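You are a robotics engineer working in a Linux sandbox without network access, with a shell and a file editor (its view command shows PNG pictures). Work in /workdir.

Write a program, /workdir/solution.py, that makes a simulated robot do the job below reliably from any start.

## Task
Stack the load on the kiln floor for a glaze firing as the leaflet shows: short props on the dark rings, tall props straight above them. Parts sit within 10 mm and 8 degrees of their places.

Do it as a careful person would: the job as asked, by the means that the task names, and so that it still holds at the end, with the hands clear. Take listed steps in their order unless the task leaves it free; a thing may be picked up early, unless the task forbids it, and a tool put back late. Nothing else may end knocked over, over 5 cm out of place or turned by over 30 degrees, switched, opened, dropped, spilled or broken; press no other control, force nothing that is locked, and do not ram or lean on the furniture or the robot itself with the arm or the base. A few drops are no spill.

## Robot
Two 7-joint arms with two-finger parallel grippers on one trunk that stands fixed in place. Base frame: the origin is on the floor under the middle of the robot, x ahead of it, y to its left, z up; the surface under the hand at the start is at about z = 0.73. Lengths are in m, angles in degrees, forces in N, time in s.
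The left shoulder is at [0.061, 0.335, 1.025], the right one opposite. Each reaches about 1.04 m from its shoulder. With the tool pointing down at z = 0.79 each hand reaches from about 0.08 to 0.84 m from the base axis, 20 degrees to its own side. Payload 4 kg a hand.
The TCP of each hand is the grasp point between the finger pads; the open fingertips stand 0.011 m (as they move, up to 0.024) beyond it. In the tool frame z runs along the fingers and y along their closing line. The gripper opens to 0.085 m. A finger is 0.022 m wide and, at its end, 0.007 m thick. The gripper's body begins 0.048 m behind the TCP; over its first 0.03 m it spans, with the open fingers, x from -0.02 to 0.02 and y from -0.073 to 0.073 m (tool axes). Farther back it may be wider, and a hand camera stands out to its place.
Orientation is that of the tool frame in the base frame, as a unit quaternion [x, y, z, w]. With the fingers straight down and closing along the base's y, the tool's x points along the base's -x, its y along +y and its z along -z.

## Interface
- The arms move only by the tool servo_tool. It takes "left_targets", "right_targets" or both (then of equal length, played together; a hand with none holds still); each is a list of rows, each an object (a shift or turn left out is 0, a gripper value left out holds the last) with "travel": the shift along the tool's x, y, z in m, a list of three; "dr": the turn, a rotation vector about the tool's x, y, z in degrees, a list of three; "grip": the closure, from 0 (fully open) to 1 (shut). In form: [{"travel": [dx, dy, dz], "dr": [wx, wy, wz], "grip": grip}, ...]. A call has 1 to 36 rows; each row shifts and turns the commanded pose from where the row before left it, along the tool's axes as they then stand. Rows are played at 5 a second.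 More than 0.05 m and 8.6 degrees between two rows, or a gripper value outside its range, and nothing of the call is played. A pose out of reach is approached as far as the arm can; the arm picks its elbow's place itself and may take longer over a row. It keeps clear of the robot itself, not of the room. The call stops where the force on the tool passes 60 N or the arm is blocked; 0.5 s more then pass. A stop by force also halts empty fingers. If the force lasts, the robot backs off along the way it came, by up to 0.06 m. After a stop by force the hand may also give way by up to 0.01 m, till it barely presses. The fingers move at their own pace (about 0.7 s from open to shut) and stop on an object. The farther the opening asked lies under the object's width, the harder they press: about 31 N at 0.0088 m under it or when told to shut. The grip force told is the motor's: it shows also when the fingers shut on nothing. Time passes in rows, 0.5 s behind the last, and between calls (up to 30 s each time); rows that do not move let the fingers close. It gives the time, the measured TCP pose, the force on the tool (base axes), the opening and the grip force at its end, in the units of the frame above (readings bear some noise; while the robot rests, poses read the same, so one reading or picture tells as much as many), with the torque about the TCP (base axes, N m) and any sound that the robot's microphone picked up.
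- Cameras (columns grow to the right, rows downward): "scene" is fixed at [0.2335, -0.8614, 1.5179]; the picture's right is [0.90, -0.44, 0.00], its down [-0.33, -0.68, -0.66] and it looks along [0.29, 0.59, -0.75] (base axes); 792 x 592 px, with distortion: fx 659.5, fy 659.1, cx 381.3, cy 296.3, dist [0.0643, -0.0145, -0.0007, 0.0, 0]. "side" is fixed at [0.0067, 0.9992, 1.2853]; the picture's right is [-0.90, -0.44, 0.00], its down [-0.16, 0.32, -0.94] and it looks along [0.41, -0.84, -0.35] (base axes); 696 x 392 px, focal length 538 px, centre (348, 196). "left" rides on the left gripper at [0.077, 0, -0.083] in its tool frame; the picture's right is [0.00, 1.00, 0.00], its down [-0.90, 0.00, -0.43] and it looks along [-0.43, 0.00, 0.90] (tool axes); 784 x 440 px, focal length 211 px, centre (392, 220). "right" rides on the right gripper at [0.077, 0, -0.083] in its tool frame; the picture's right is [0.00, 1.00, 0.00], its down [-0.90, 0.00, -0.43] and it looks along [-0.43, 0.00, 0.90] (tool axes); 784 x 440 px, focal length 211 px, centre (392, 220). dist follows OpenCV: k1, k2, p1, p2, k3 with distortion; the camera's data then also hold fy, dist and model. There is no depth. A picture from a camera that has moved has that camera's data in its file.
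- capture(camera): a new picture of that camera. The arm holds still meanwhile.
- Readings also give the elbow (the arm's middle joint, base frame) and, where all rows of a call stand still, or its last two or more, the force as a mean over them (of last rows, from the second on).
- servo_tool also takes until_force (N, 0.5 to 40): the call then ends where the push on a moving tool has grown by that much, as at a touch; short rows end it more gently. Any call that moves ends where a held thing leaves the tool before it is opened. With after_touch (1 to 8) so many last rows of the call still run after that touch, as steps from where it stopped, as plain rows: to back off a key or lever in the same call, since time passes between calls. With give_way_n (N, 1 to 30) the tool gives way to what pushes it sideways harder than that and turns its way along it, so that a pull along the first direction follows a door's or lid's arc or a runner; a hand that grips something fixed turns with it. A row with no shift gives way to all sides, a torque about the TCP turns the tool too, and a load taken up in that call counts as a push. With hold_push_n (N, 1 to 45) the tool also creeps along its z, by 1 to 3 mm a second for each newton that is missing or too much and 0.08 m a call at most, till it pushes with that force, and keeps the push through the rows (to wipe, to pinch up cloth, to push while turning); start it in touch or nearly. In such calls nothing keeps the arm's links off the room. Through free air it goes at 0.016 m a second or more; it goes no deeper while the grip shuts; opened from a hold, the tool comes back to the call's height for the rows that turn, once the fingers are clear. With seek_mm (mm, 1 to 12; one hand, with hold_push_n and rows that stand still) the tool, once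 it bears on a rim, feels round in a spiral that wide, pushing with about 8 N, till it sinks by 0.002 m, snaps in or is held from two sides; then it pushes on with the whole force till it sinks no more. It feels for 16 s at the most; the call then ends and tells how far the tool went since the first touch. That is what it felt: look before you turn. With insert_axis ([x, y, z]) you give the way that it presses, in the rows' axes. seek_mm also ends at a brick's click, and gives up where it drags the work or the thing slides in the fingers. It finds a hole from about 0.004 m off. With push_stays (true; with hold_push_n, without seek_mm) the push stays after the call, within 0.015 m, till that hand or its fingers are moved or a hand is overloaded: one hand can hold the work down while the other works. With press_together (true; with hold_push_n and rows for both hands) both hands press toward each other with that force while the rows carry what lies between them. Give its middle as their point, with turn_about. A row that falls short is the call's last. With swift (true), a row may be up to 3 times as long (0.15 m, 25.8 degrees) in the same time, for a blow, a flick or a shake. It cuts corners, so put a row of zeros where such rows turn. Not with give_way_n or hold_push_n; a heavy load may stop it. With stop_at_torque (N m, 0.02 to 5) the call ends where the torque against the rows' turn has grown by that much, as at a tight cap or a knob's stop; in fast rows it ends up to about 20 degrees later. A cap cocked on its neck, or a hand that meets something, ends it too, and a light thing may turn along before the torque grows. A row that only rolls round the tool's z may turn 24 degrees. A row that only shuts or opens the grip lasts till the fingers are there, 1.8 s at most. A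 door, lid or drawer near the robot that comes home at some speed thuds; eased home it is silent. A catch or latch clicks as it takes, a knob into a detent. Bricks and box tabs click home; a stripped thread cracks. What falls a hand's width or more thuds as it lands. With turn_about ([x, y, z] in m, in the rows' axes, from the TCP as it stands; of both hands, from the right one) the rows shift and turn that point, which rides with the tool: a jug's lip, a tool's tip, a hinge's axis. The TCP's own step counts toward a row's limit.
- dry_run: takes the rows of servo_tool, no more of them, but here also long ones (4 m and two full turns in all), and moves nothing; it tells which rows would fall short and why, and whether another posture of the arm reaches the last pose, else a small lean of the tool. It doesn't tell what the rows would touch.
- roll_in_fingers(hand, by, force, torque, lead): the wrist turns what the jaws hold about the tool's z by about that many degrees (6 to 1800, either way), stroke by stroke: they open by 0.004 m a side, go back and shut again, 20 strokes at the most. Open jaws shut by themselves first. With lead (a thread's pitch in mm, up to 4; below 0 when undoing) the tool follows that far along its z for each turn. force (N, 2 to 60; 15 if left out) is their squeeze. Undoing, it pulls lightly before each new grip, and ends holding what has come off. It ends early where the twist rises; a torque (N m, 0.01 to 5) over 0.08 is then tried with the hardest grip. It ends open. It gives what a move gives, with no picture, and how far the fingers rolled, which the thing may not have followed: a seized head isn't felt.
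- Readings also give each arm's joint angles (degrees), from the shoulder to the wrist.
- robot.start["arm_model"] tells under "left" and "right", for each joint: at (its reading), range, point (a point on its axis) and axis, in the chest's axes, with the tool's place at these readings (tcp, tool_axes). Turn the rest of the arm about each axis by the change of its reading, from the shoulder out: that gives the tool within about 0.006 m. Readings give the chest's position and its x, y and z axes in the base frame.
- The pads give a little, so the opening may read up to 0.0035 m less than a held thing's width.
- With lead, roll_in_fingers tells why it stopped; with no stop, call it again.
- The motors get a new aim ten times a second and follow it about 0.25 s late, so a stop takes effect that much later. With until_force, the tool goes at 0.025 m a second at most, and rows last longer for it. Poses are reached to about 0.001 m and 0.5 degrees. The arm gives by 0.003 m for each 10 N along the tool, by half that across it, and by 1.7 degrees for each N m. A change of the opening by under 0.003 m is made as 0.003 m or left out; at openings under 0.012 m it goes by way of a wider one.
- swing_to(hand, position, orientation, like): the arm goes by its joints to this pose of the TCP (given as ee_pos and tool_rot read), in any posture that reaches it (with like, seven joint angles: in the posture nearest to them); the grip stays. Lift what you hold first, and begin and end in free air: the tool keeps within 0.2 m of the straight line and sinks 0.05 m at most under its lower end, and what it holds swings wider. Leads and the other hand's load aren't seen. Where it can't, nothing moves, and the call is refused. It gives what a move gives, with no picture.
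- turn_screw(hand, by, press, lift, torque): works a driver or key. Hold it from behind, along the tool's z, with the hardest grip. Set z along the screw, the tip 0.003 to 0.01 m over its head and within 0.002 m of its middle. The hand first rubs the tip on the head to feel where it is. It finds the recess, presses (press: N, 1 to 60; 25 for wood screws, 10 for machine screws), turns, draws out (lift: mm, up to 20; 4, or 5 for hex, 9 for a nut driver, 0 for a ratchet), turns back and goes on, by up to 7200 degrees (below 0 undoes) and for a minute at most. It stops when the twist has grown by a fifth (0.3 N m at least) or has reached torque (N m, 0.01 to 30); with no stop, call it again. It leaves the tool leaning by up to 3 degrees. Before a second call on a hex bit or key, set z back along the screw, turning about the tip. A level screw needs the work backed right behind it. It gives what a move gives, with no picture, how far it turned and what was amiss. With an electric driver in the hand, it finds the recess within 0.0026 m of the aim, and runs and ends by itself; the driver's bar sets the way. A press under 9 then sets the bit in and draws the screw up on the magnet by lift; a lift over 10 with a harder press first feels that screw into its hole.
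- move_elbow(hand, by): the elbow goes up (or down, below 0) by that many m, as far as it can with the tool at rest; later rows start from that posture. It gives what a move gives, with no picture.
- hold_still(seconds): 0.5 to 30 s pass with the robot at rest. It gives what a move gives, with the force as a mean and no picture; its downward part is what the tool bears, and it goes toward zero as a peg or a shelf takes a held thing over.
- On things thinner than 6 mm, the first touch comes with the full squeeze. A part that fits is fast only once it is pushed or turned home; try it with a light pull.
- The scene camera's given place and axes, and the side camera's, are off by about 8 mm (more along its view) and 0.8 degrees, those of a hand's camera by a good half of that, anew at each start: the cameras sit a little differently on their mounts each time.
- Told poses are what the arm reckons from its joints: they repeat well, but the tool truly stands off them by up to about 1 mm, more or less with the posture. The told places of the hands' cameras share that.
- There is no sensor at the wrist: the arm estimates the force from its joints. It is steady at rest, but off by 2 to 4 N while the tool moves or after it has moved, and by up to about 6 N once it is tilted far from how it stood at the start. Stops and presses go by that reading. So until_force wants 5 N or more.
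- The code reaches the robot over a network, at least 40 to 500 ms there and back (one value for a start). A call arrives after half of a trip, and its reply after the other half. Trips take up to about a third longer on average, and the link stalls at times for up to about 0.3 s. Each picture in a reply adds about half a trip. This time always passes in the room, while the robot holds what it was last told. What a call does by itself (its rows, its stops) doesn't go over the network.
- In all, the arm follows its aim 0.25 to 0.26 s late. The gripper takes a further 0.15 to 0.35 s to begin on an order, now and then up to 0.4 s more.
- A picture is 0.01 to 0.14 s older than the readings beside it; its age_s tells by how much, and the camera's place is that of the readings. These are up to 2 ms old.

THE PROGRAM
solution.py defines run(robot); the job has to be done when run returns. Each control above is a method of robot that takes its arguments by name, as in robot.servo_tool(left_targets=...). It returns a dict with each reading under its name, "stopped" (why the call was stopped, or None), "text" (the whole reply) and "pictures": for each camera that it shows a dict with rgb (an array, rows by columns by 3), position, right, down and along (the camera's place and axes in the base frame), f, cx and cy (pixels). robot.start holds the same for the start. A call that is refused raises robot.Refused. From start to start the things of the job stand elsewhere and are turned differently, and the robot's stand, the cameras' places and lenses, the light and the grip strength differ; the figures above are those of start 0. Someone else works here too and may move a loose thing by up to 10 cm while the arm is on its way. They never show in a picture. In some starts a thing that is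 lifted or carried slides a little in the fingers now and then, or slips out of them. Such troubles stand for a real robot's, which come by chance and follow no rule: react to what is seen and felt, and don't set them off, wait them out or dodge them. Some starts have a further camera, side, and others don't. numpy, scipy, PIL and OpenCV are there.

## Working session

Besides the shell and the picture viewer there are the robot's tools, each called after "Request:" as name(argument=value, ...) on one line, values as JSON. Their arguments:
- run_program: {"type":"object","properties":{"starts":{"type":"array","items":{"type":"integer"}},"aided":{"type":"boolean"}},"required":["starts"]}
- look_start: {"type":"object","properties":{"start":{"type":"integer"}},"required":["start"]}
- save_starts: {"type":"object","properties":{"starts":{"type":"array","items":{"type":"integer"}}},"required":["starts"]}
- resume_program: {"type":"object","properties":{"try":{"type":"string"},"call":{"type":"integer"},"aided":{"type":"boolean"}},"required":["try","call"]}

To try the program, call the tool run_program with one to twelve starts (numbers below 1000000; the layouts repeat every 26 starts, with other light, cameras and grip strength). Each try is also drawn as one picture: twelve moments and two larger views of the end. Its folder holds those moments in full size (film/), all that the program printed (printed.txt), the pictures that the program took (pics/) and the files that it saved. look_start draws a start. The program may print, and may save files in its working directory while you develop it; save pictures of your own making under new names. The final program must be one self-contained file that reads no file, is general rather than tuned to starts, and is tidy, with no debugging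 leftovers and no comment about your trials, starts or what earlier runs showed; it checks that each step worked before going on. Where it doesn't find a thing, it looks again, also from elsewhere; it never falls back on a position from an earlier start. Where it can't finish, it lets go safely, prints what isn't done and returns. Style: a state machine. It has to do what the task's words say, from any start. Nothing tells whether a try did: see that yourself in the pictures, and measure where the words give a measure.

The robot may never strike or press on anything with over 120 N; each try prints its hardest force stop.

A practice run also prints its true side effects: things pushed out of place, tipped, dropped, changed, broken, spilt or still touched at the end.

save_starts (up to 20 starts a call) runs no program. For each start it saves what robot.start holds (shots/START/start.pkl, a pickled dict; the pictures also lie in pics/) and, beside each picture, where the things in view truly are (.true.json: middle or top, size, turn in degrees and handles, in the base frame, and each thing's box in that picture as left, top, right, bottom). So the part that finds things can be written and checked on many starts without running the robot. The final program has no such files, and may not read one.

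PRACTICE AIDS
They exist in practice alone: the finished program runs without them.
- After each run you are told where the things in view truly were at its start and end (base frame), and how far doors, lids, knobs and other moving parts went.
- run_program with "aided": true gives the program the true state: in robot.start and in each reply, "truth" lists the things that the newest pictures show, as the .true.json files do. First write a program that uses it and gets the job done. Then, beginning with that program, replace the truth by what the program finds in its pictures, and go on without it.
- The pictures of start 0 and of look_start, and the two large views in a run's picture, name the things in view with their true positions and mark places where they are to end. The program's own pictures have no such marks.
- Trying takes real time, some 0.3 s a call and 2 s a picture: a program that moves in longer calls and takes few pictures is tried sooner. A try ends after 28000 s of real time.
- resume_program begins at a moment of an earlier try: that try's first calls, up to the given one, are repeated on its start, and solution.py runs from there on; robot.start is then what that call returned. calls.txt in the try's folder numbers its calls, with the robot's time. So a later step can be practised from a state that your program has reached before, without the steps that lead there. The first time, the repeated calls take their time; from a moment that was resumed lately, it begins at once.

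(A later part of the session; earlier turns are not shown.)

```bash
cd /workdir; cat > dev/fuse.py <<'E'
import numpy as np, cv2, json, glob
fs=sorted(glob.glob('runs/004_start0/pics/0*_right.png'))[1:]
tl=np.array([0.8755,0.068,0.992]);tr=np.array([0.892,-0.354,0.992]);br=np.array([0.7405,-0.368,0.73]);bl=np.array([0.7404,0.0747,0.73])
ex=np.array([0.035,-1.,0]);ex/=np.linalg.norm(ex); ey=(bl+br-tl-tr); ey-=ex*(ey@ex); ey/=np.linalg.norm(ey)
S=5000. # px per m
o=tl-0.02*ex-0.02*ey
W,H=int(.48*S),int(.35*S)
ims=[];Hs=[]
mask=np.full((440,784),255,np.uint8)
cv2.fillPoly(mask,[np.int32([[60,440],[240,310],[290,255],[315,255],[315,330],[290,390],[495,390],[470,330],[465,255],[495,255],[545,310],[730,440]])],0)
for f in fs:
    c=json.load(open(f[:-4]+'.json')); im=cv2.imread(f)
    R=np.array([c['right'],c['down'],c['along']]);K=np.array([[c['f'],0,c['cx']],[0,c['f'],c['cy']],[0,0,1]])
    Hs.append(K@R@np.c_[ex/S,ey/S,o-np.array(c['position'])]); ims.append(im)
def warp(i,im=None,fl=cv2.INTER_LANCZOS4): return cv2.warpPerspective(ims[i] if im is None else im,Hs[i],(W,H),flags=fl|cv2.WARP_INVERSE_MAP)
def hp(im):
    g=np.log(cv2.cvtColor(im,cv2.COLOR_BGR2GRAY).astype(np.float32)+10)
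    return cv2.GaussianBlur(g,(0,0),2.5)-cv2.GaussianBlur(g,(0,0),25)
sheet=np.zeros((H,W),np.uint8); sheet[int(.045*S):int(.315*S),int(.025*S):int(.43*S)]=255
yy,xx=np.mgrid[:440,:784]
wt=(cv2.GaussianBlur(cv2.erode(mask,np.ones((21,21))).astype(np.float32),(0,0),5)/255*np.clip(np.minimum(np.minimum(xx,783-xx),np.minimum(yy,439-yy))/20,0,1)).astype(np.float32)
def fuse(idx):
    num=np.zeros((H,W,3),np.float32);den=np.zeros((H,W),np.float32)+1e-6
    for i in idx:
        w=warp(i,wt,cv2.INTER_LINEAR); im=warp(i).astype(np.float32)
        bg=cv2.resize(cv2.GaussianBlur(cv2.erode(cv2.dilate(cv2.resize(im,None,fx=.1,fy=.1,interpolation=cv2.INTER_AREA),np.ones((35,35))),np.ones((35,35))),(0,0),6),(W,H))
        num+=im/(bg+1)*235*w[...,None];den+=w
    return np.clip(num/den[...,None],0,255).astype(np.uint8),den
def align(i,ref,den):
    a=hp(ref);b=hp(warp(i)); m=((warp(i,wt,cv2.INTER_LINEAR)>0.9)&(den>0.5)&(sheet>0)).astype(np.uint8)
    pts=cv2.goodFeaturesToTrack(a,400,0.02,30,mask=cv2.erode(m,np.ones((61,61))),blockSize=21)
    A=[];B=[]
    for x,y in pts[:,0].astype(int):
        r=40;s=45
        if x<r+s or y<r+s or x>W-r-s-1 or y>H-r-s-1: continue
        cc=cv2.matchTemplate(b[y-r-s:y+r+s+1,x-r-s:x+r+s+1],a[y-r:y+r+1,x-r:x+r+1],cv2.TM_CCOEFF_NORMED)
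        _,mx,_,(u,v)=cv2.minMaxLoc(cc)
        if mx<0.75 or min(u,v)==0 or max(u,v)==2*s: continue
        du=.5*(cc[v,u-1]-cc[v,u+1])/(cc[v,u-1]-2*cc[v,u]+cc[v,u+1]);dv=.5*(cc[v-1,u]-cc[v+1,u])/(cc[v-1,u]-2*cc[v,u]+cc[v+1,u])
        A.append((x,y));B.append((x+u-s+du,y+v-s+dv))
    M,inl=cv2.findHomography(np.float32(A),np.float32(B),cv2.RANSAC,1.5)
    print(i,len(A),inl.sum()); Hs[i]=Hs[i]@M
order=[5,6,1,2,9,10,4,7,0,3,8,11];done=[5]
for i in order[1:]:
    ref,den=fuse(done); align(i,ref,den); align(i,ref,den); done.append(i)
ref,den=fuse(done)
for i in order: align(i,ref,den)
ref,den=fuse(done)
cv2.imwrite('view/fused.png',ref); np.save('view/Hs.npy',np.array(Hs))
E
python3 dev/fuse.py | tail -12
```

```text
5 296 289
6 287 281
1 233 228
2 213 211
9 235 227
10 208 201
4 240 237
7 61 23
0 181 179
3 12 6
8 118 71
11 83 25
```

View /workdir/view/fused.png

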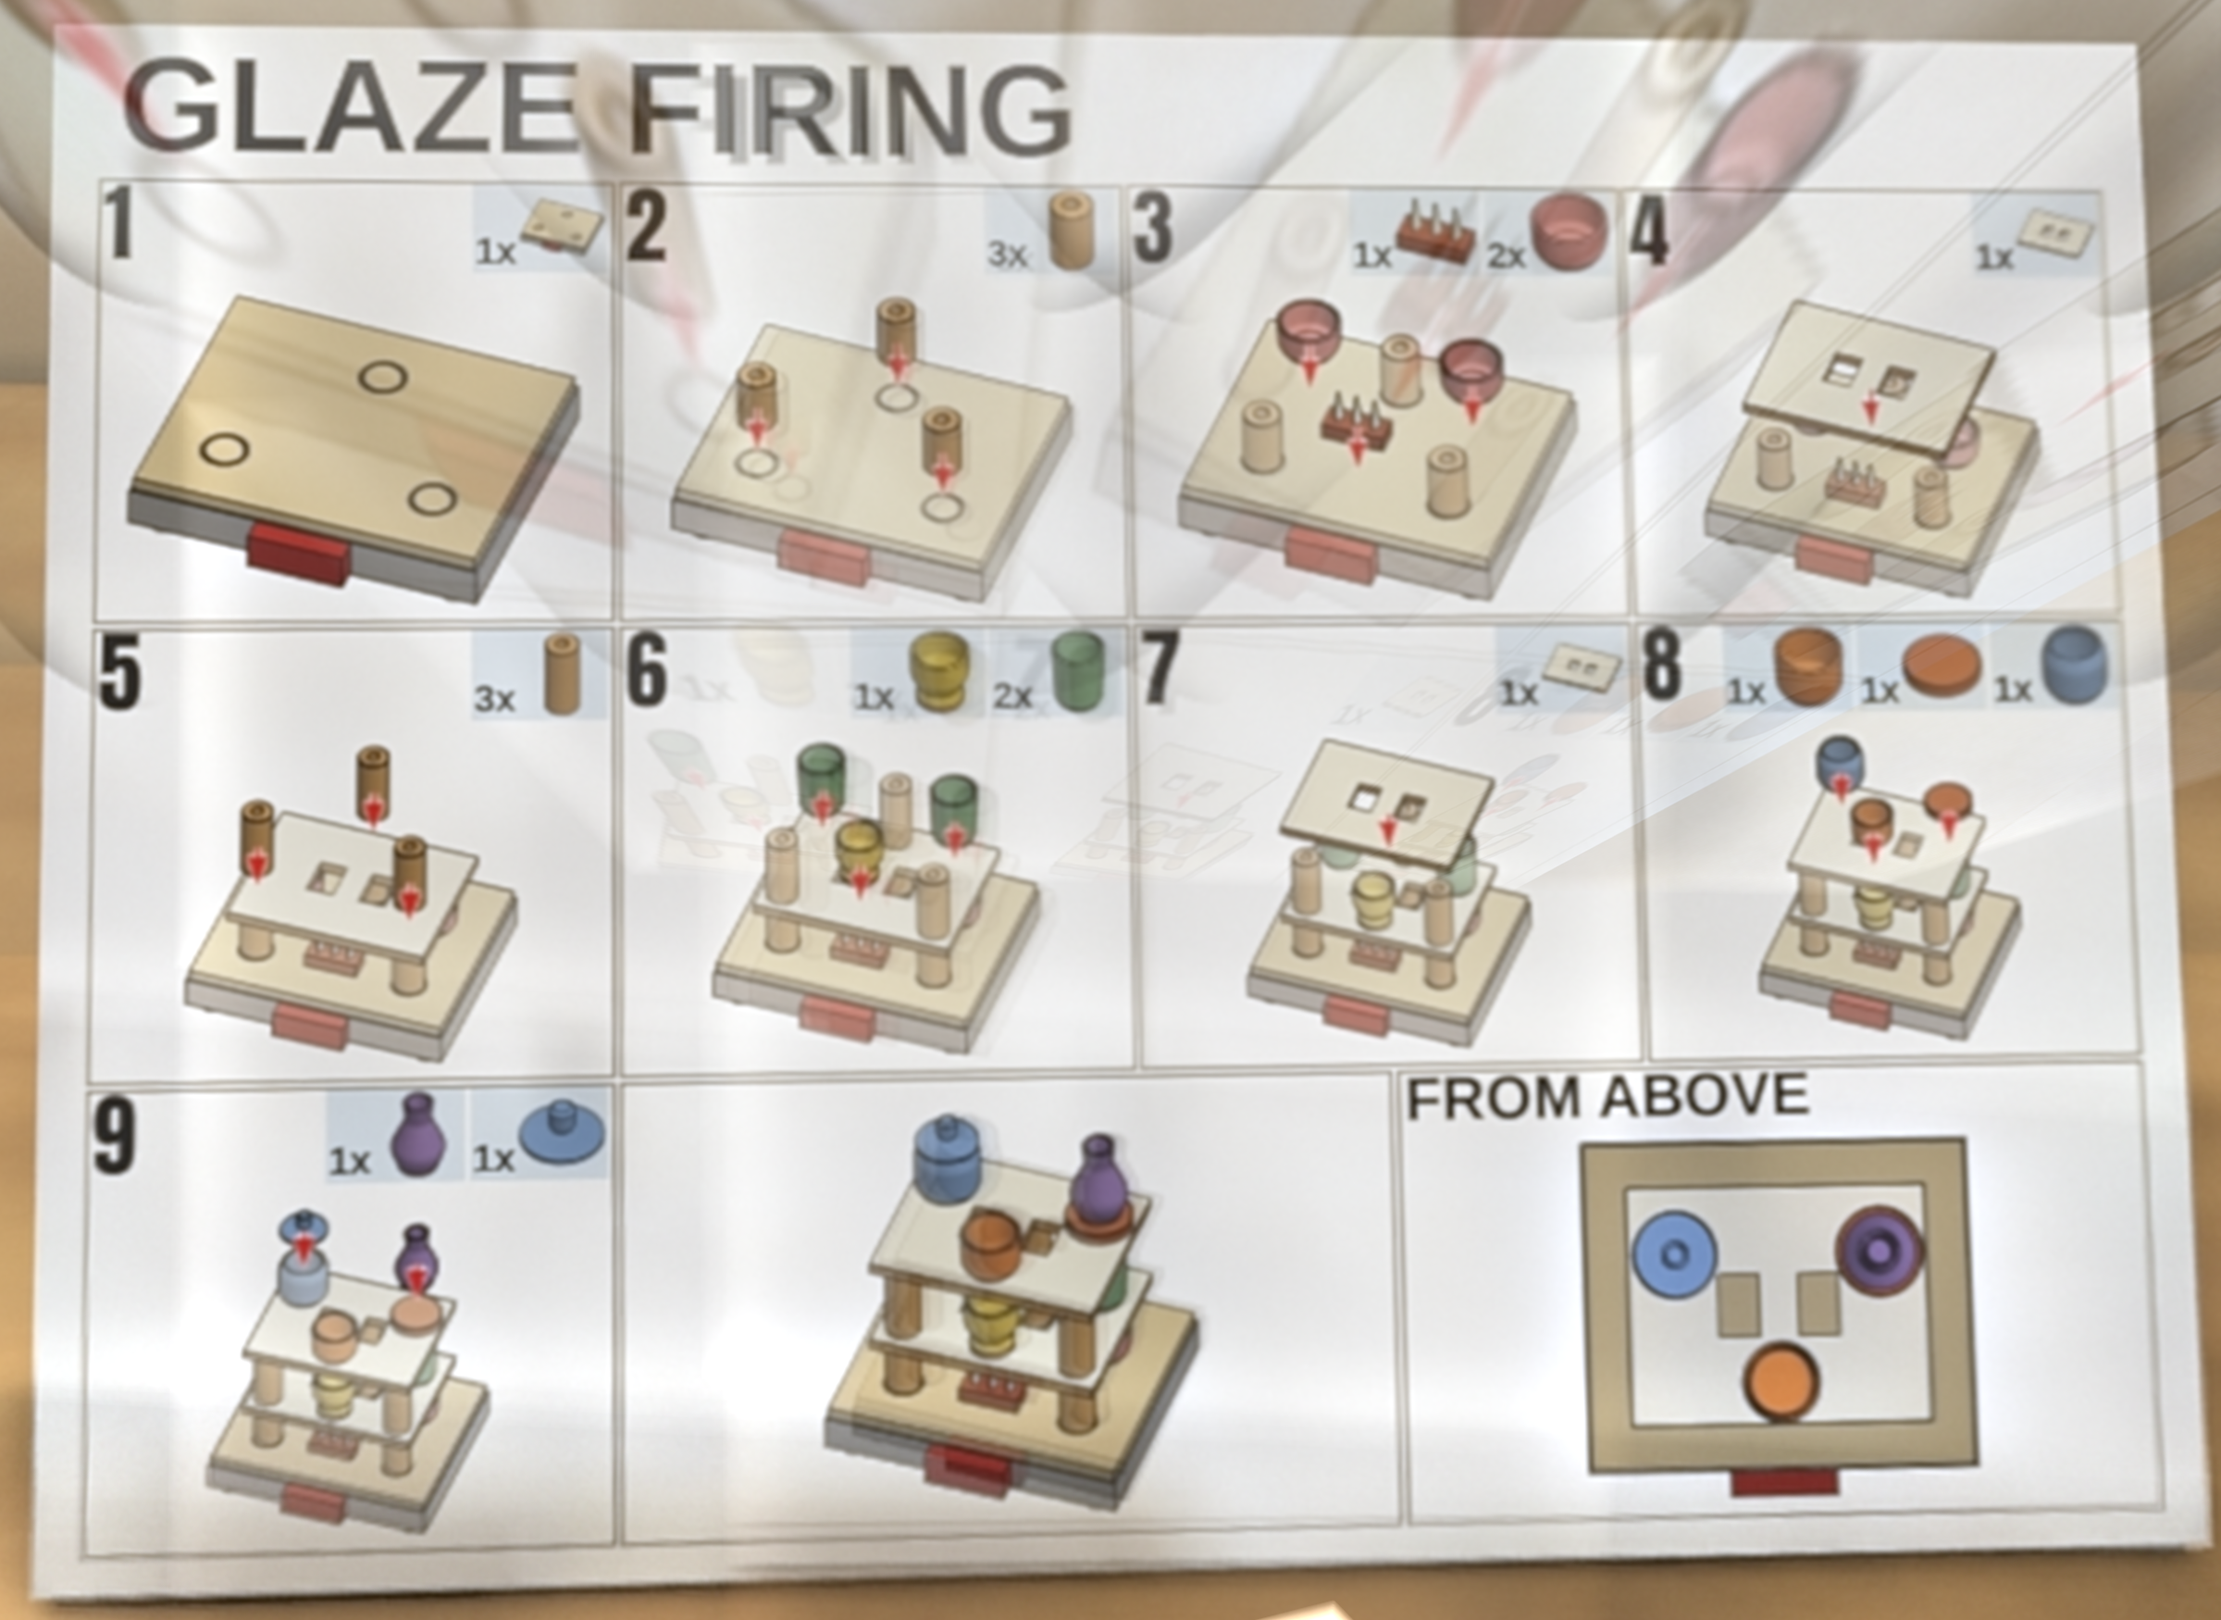

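```bash
cd /workdir; cat > dev/fuse2.py <<'E'
exec(open('dev/fuse.py').read().split('order=[')[0])
Hs=list(np.load('view/Hs.npy'))
k=2400/2266
src=np.float32([[102,184],[2144,196],[2208,1535],[84,1587]])*k
dst=np.float32([[100,200],[2200,200],[2200,1560],[100,1560]])
M=cv2.getPerspectiveTransform(dst,src)
Hs=[h@M for h in Hs]
ref,den=fuse([5,6,1,2,9,10,4,0])
cv2.imwrite('view/fused2.png',ref)
def crop(x0,y0,x1,y1,z=2):
    c=cv2.resize(ref[y0:y1,x0:x1],None,fx=z,fy=z,interpolation=cv2.INTER_CUBIC)
    return c
cv2.imwrite('view/p1.png',np.hstack([crop(100,280,620,660),crop(1150,280,1670,660)]))
E
python3 dev/fuse2.py
```

```text
(no output)
```

View /workdir/view/fused2.png

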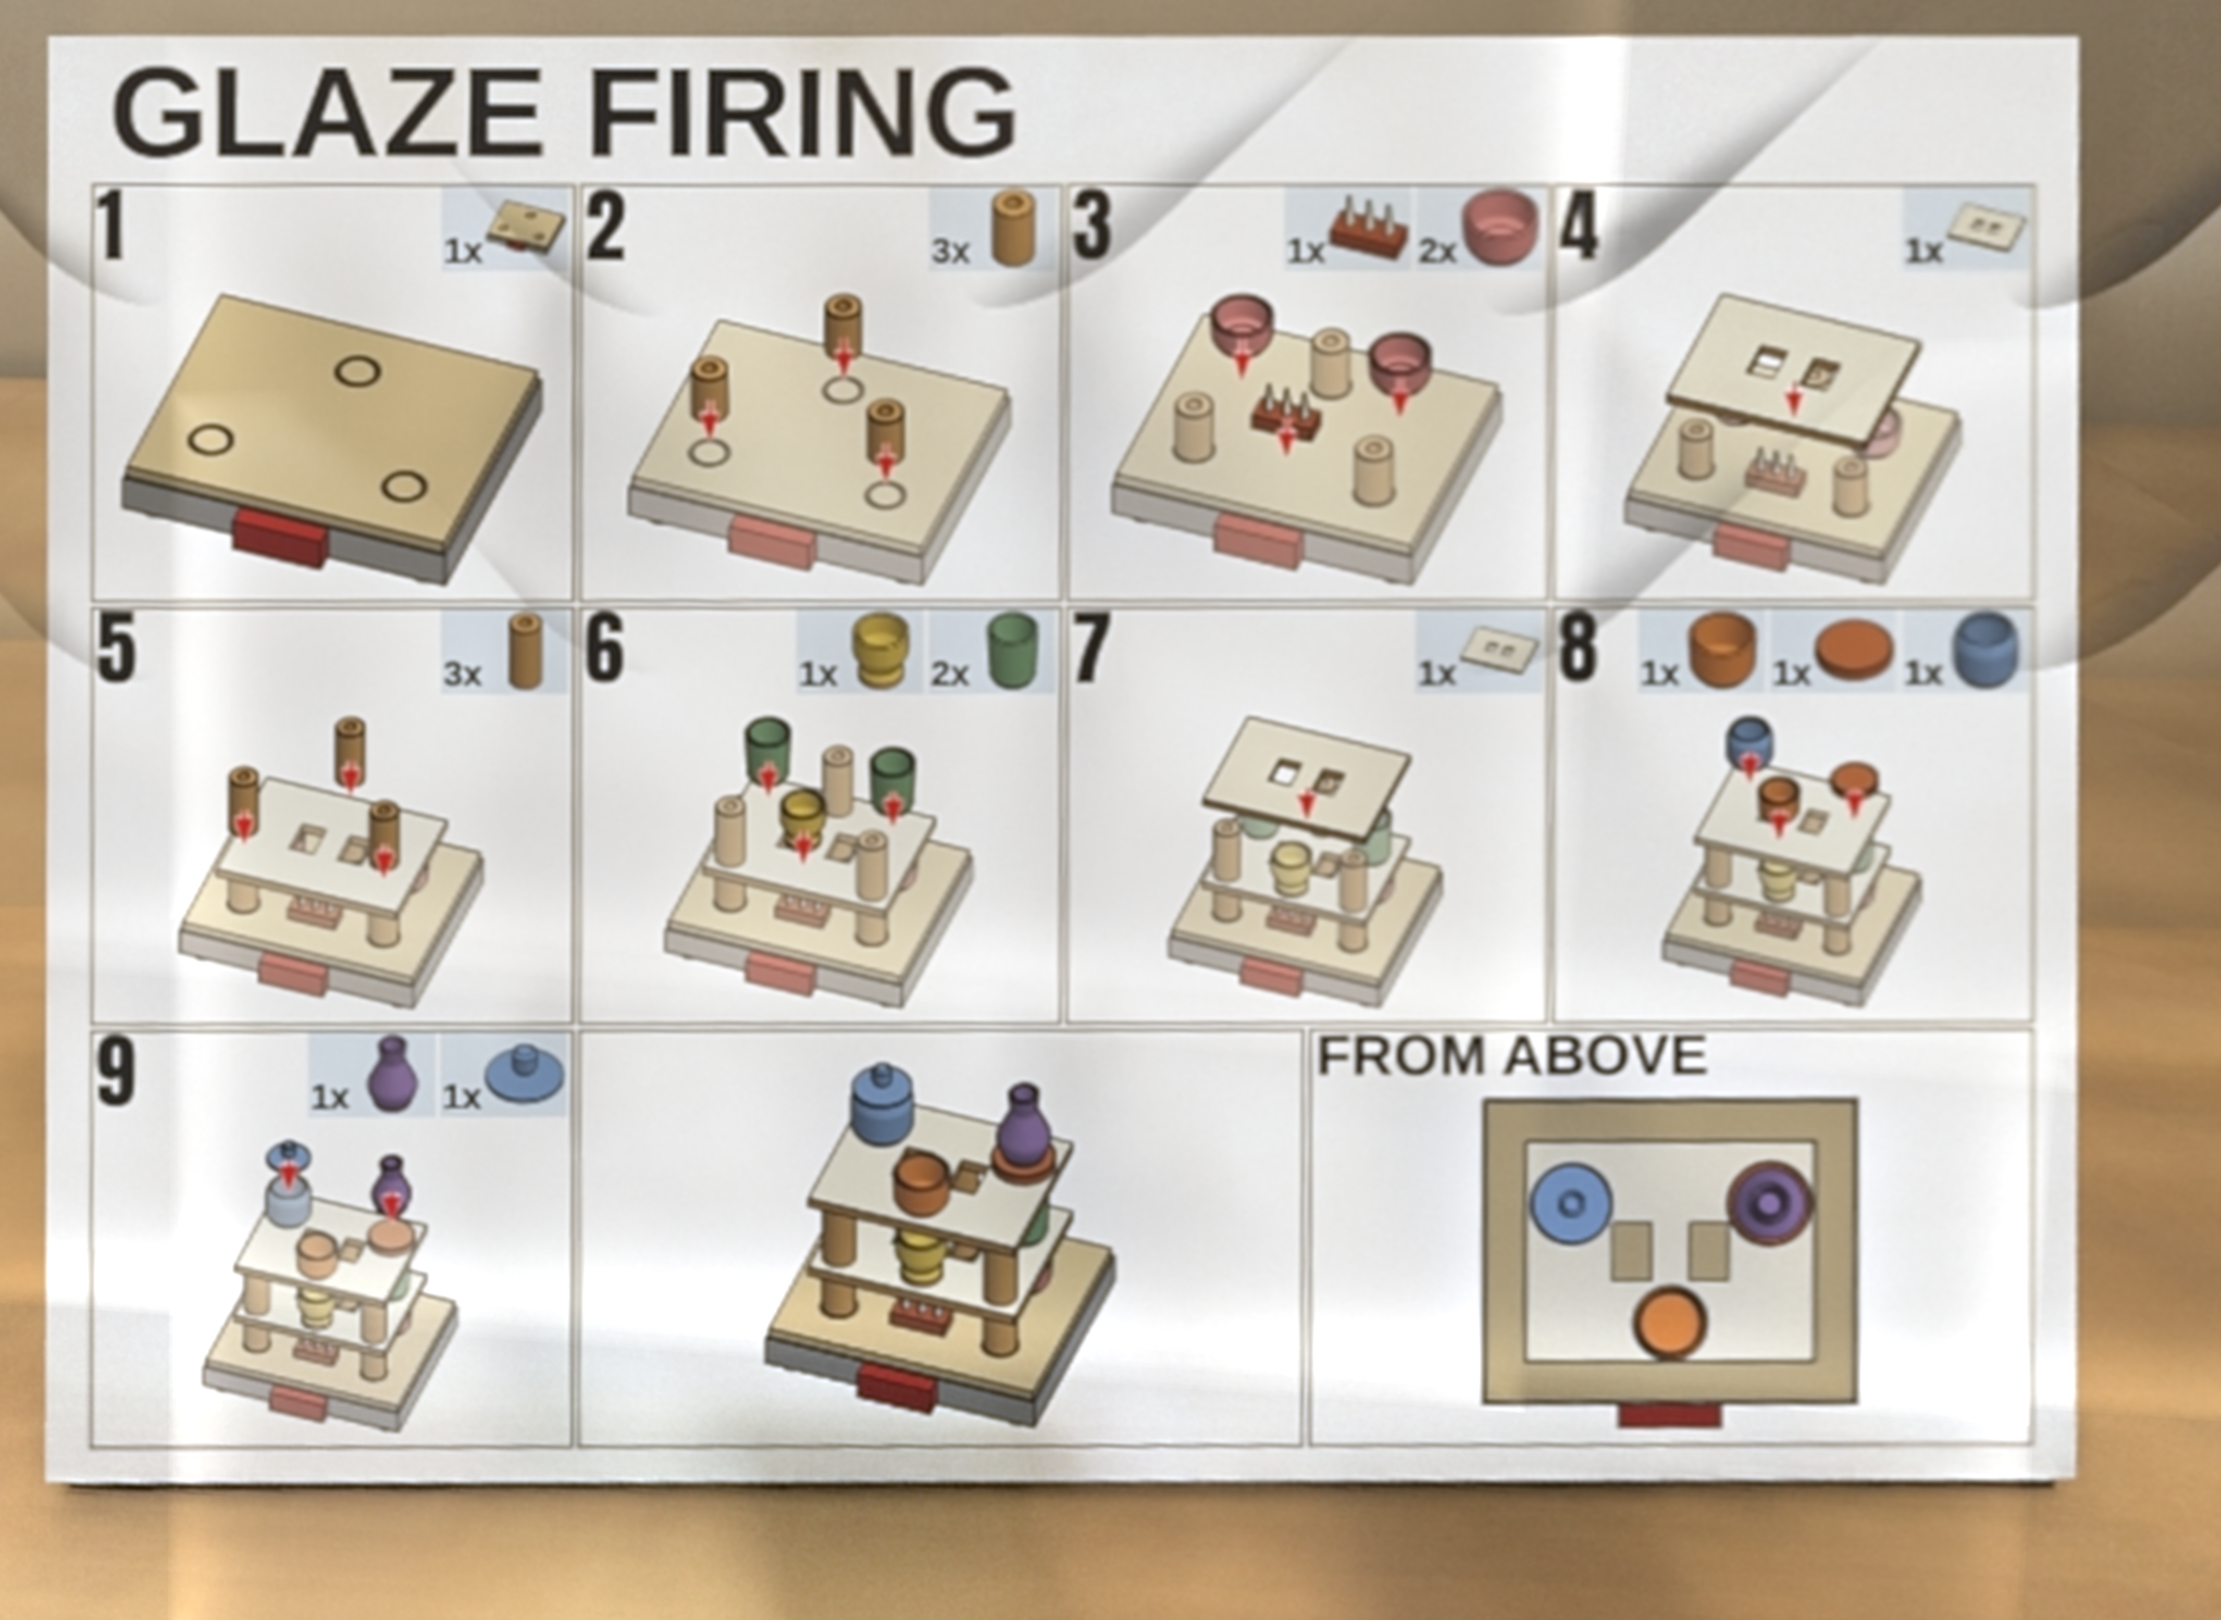

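View /workdir/view/m6.png

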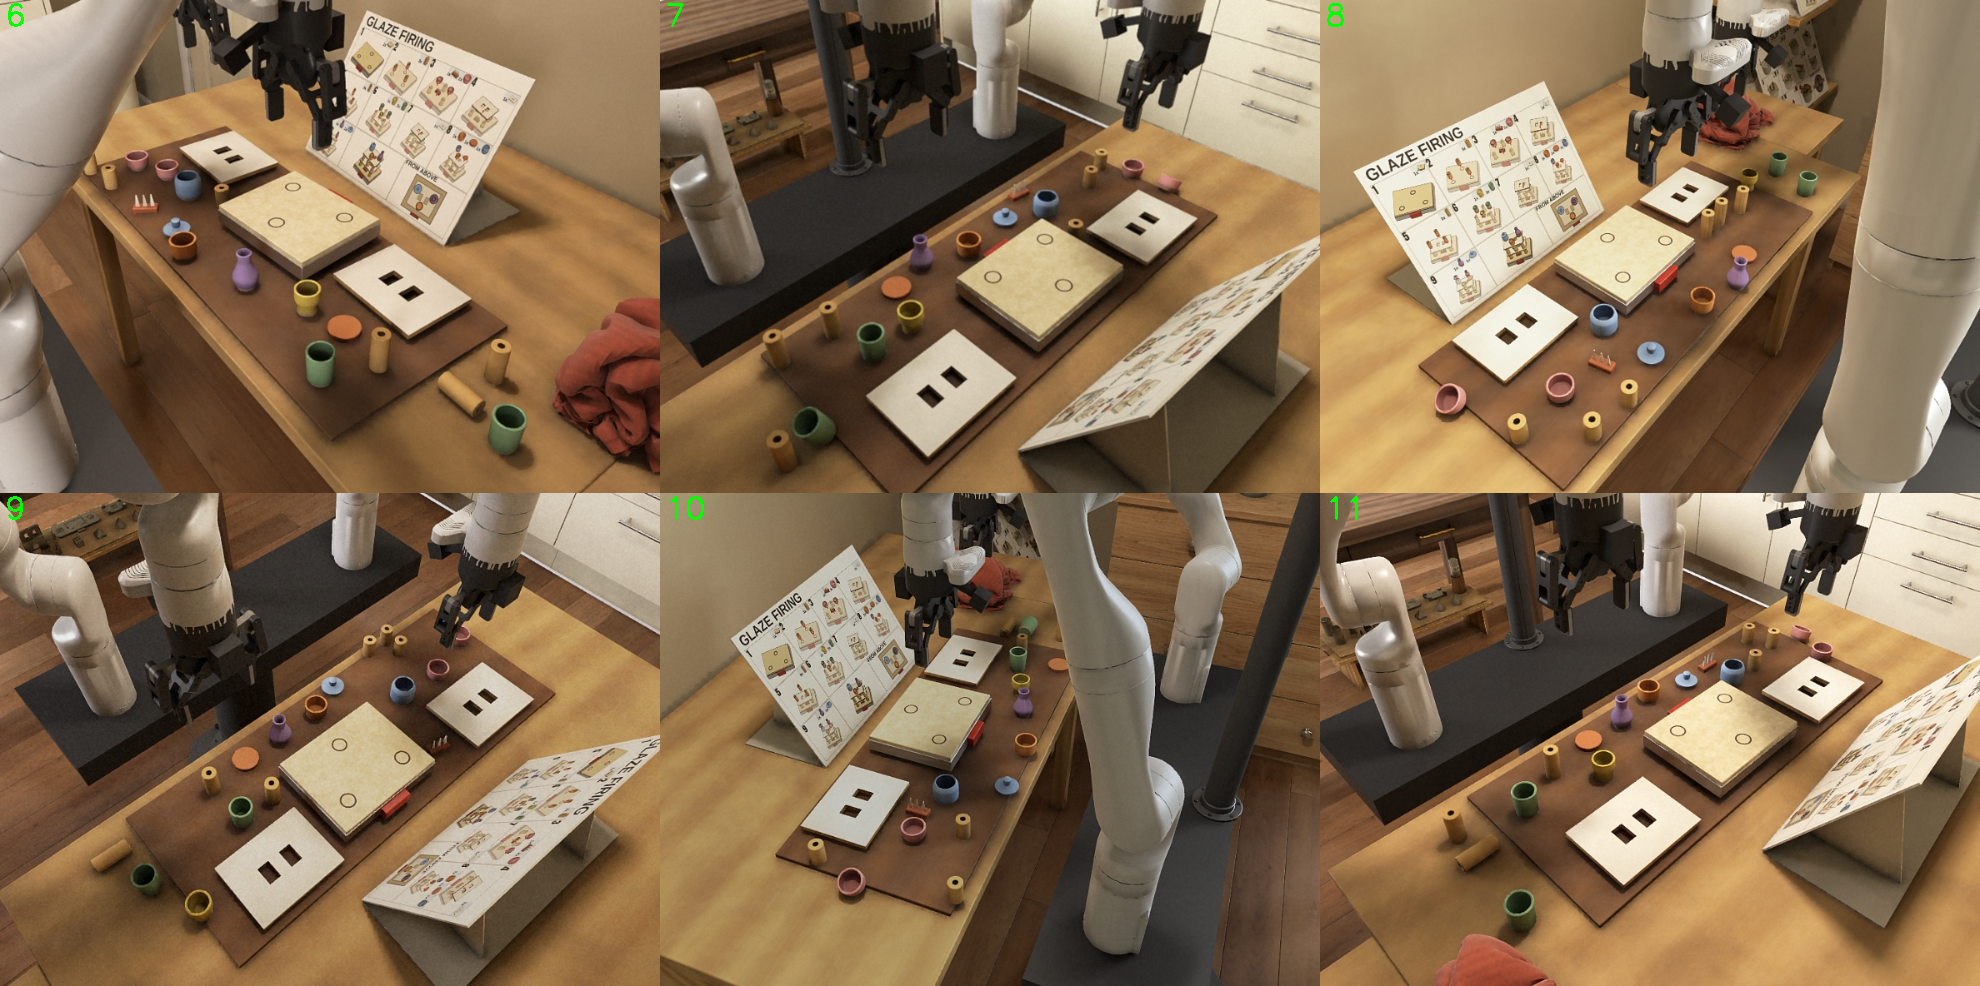

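View /workdir/view/m12.png

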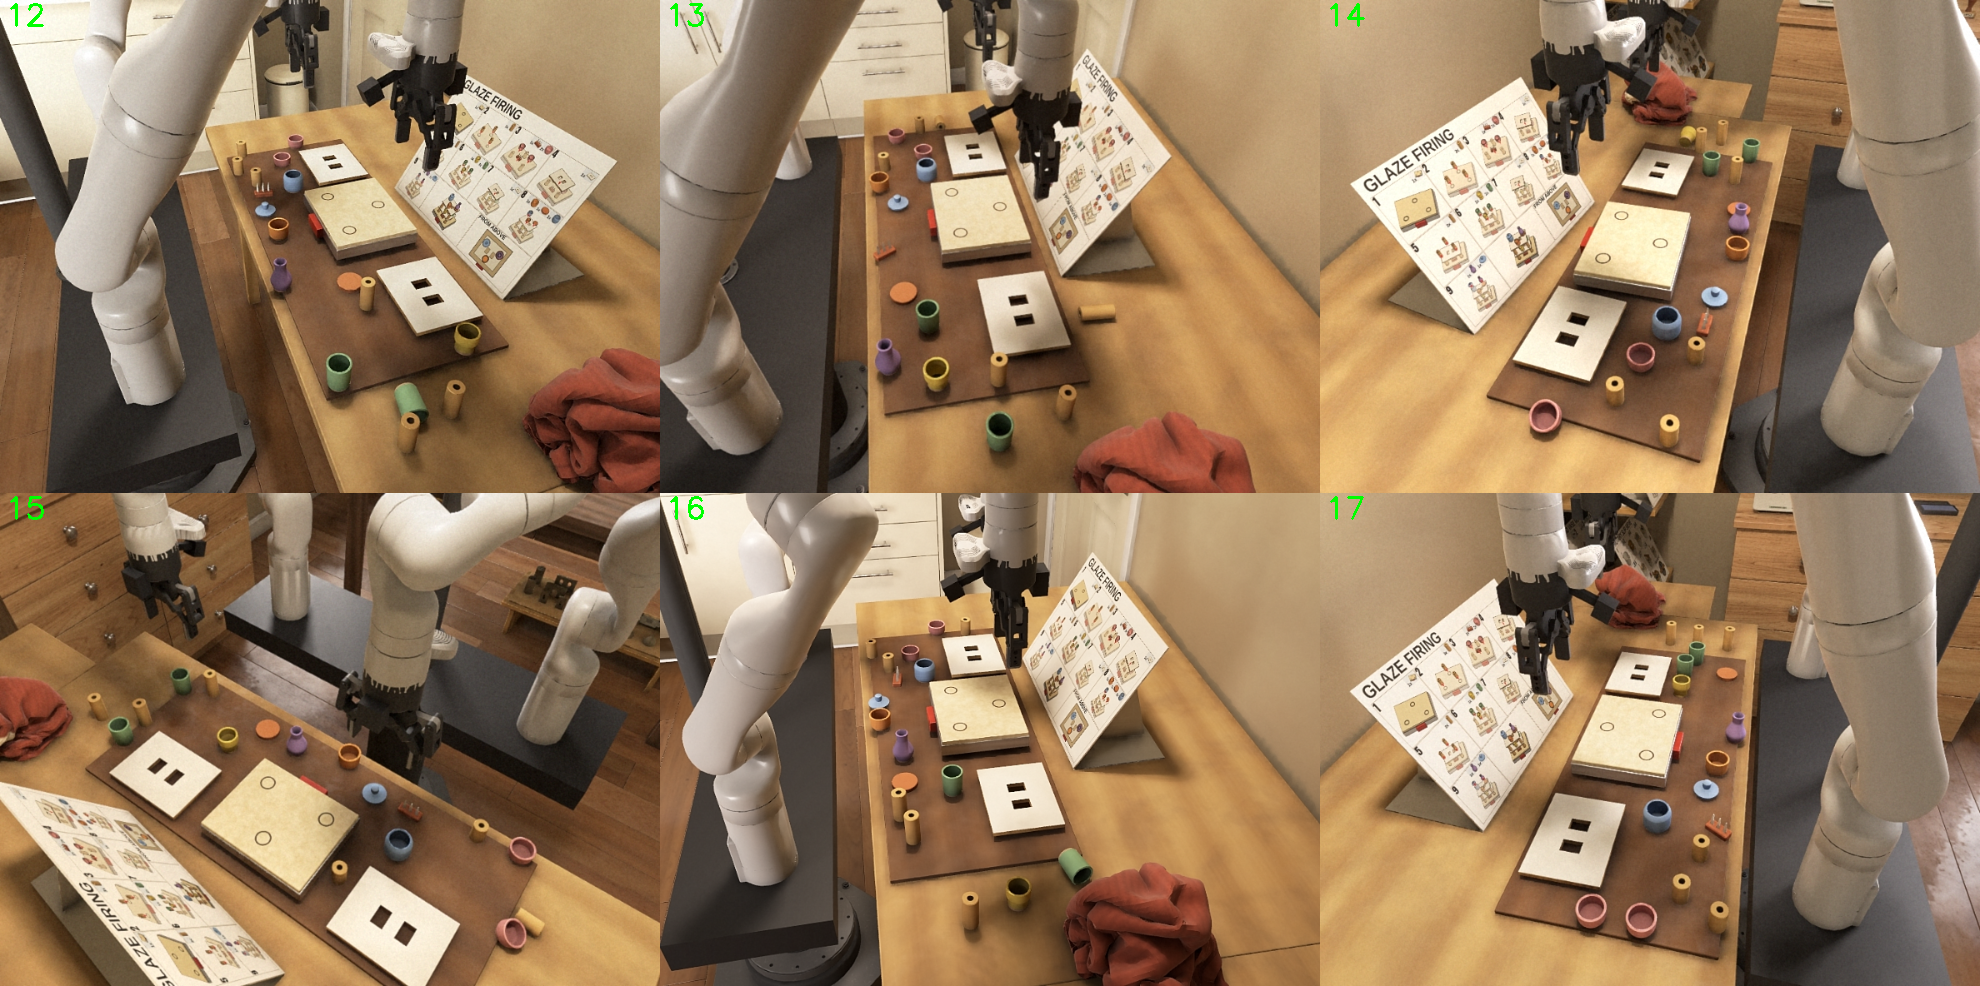

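View /workdir/view/m18.png

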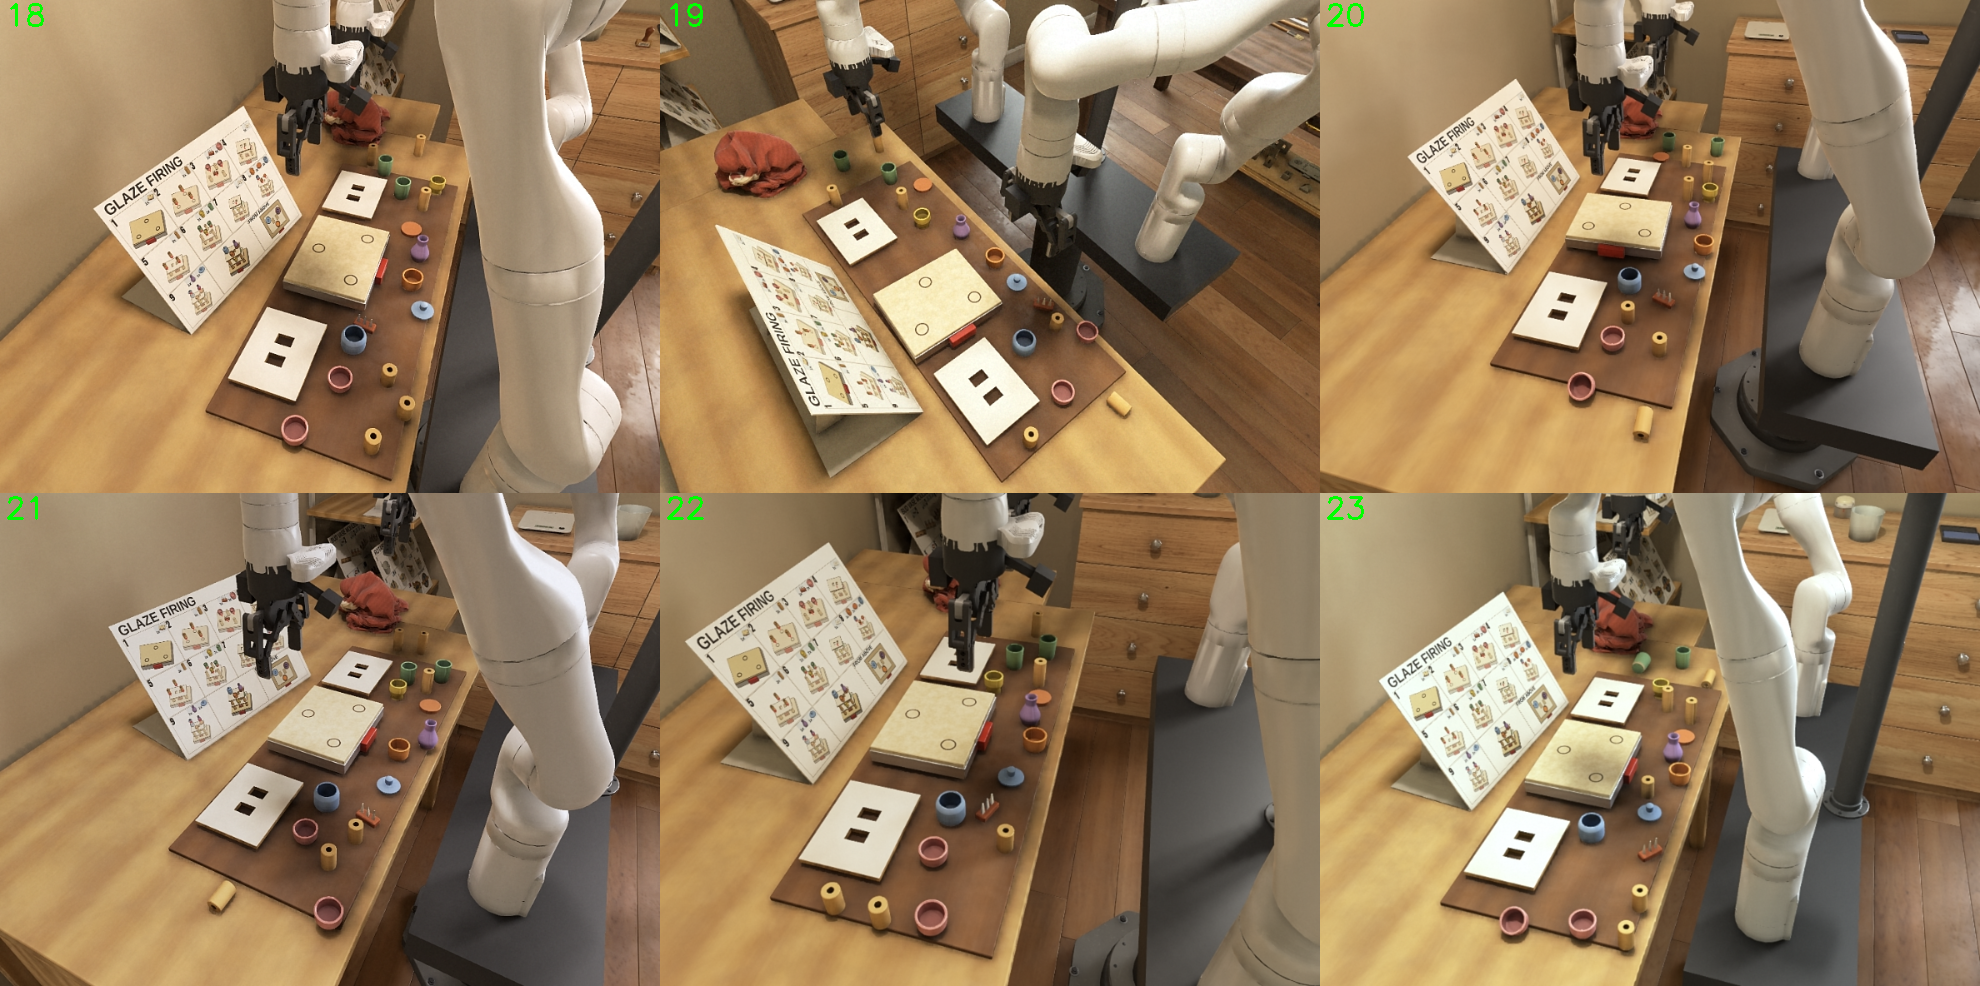

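```bash
cd /workdir; cat > dev/lib0.py <<'E'
import numpy as np, pickle, time
from scipy.spatial.transform import Rotation as Rot
DOWN=Rot.from_quat([0,1,0,0])
def ori(yaw=0,pitch=0): return Rot.from_euler('z',yaw,degrees=True)*DOWN*Rot.from_euler('y',pitch,degrees=True)
class Bot:
    def __init__(s,robot): s.robot=robot; s.r=robot.start; s.shots=[]
    def pose(s,h): return np.array(s.r[h+'_ee_pos']),Rot.from_quat(s.r[h+'_tool_rot'])
    def go(s,h,p,R,grip=None,**kw):
        p=np.array(p,float); p0,R0=s.pose(h)
        rv=(R0.inv()*R).as_rotvec()
        n=int(max(np.linalg.norm(p-p0)/0.04,np.degrees(np.linalg.norm(rv))/8))+1
        rows=[];Rc=R0
        for i in range(n):
            rows.append({'travel':Rc.inv().apply((p-p0)/n).tolist(),'dr':np.degrees(rv/n).tolist()})
            if grip is not None: rows[-1]['grip']=grip
            Rc=Rc*Rot.from_rotvec(rv/n)
        s.r=s.robot.servo_tool(**{h+'_targets':rows},**kw)
        p1,R1=s.pose(h)
        print(h,'err',np.round((p1-p)*1000,1),np.round(np.degrees((R1*R.inv()).as_rotvec()),2),s.r['stopped'],s.r[h+'_joint angles'],s.r[h+'_contact_force'],s.r[h+'_finger_gap'])
    def cam(s,h,c,R,**kw): s.go(h,np.array(c)-R.apply([0.077,0,-0.083]),R,**kw)
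    def shot(s,c):
        r=s.robot.capture(camera=c)
        s.shots.append(dict(cam=c,pic=r['pictures'][c],truth=r.get('truth'),read={k:v for k,v in s.r.items() if k not in('pictures','truth','arm_model')}))
    def save(s): pickle.dump(s.shots,open('shots.pkl','wb'))
E
cat dev/lib0.py > solution.py; cat >> solution.py <<'E'
def run(robot):
    b=Bot(robot)
    b.go('right',[0.45,-0.4,1.05],ori())
    # calibration views of floor
    for yaw,c in [(0,(0.50,-0.1,0.95)),(-90,(0.56,-0.03,0.95)),(-150,(0.62,-0.06,0.96)),(-60,(0.52,-0.02,1.05)),(60,(0.53,-0.17,0.95))]:
        b.cam('left',c,ori(yaw)); b.shot('left')
    # close views
    for c in [(0.33,0.1,0.91),(0.33,0.25,0.91),(0.33,-0.05,0.92),(0.33,-0.18,0.92),(0.52,0.155,0.91)]:
        b.cam('left',c,ori(0)); b.shot('left')
    for c in [(0.30,0.1,0.86),(0.30,0.23,0.86),(0.29,0.0,0.86),(0.29,-0.1,0.86),(0.29,-0.2,0.87)]:
        b.cam('left',c,ori(0,-20)); b.shot('left')
    b.go('left',[0.4,0.1,1.05],ori())
    b.go('left',[0.4,0.2,1.05],ori(-90))
    b.go('left',[0.45,0.05,1.10],ori(-90,-60))
    for yaw in (0,90):
        b.go('right',[0.45,-0.15,1.03],ori(yaw),grip=0); b.shot('left')
    for g in (0.25,0.5,0.75,1):
        b.go('right',[0.45,-0.15,1.03],ori(yaw),grip=g); b.go('right',[0.45,-0.15,1.03],ori(yaw),grip=g);b.shot('left'); b.shot('right')
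    b.go('right',[0.45,-0.4,1.03],ori(0),grip=0)
    for c in [(0.33,-0.3,0.87),(0.30,-0.42,0.87),(0.33,-0.6,0.87)]:
        b.cam('right',c,ori(0,-15)); b.shot('right')
    b.save()
E
python3 -c "
exec(open('dev/lib0.py').read())
R=ori(0,-20);print(R.as_matrix(), -R.apply([0.077,0,-0.083]))
R=ori(-90,-60);print(R.as_matrix(), R.apply([0.077,0,-0.083]))
"
```

```text
[[-0.93969262  0.          0.34202014]
 [ 0.          1.          0.        ]
 [-0.34202014  0.         -0.93969262]] [ 0.100744   -0.         -0.05165894]
[[-8.32667268e-17  1.00000000e+00  1.11022302e-16]
 [ 5.00000000e-01  1.38777878e-16 -8.66025404e-01]
 [-8.66025404e-01  0.00000000e+00 -5.00000000e-01]] [-1.56263891e-17  1.10380109e-01 -2.51839561e-02]
```

```bash
cd /workdir; sed -i 's/(0.29,-0.1,0.86),(0.29,-0.2,0.87)/(0.29,-0.1,0.885),(0.29,-0.2,0.885)/; s/(0.33,-0.3,0.87),(0.30,-0.42,0.87),(0.33,-0.6,0.87)/(0.33,-0.3,0.89),(0.30,-0.42,0.89),(0.33,-0.6,0.885)/' solution.py
```

```text
(no output)
```

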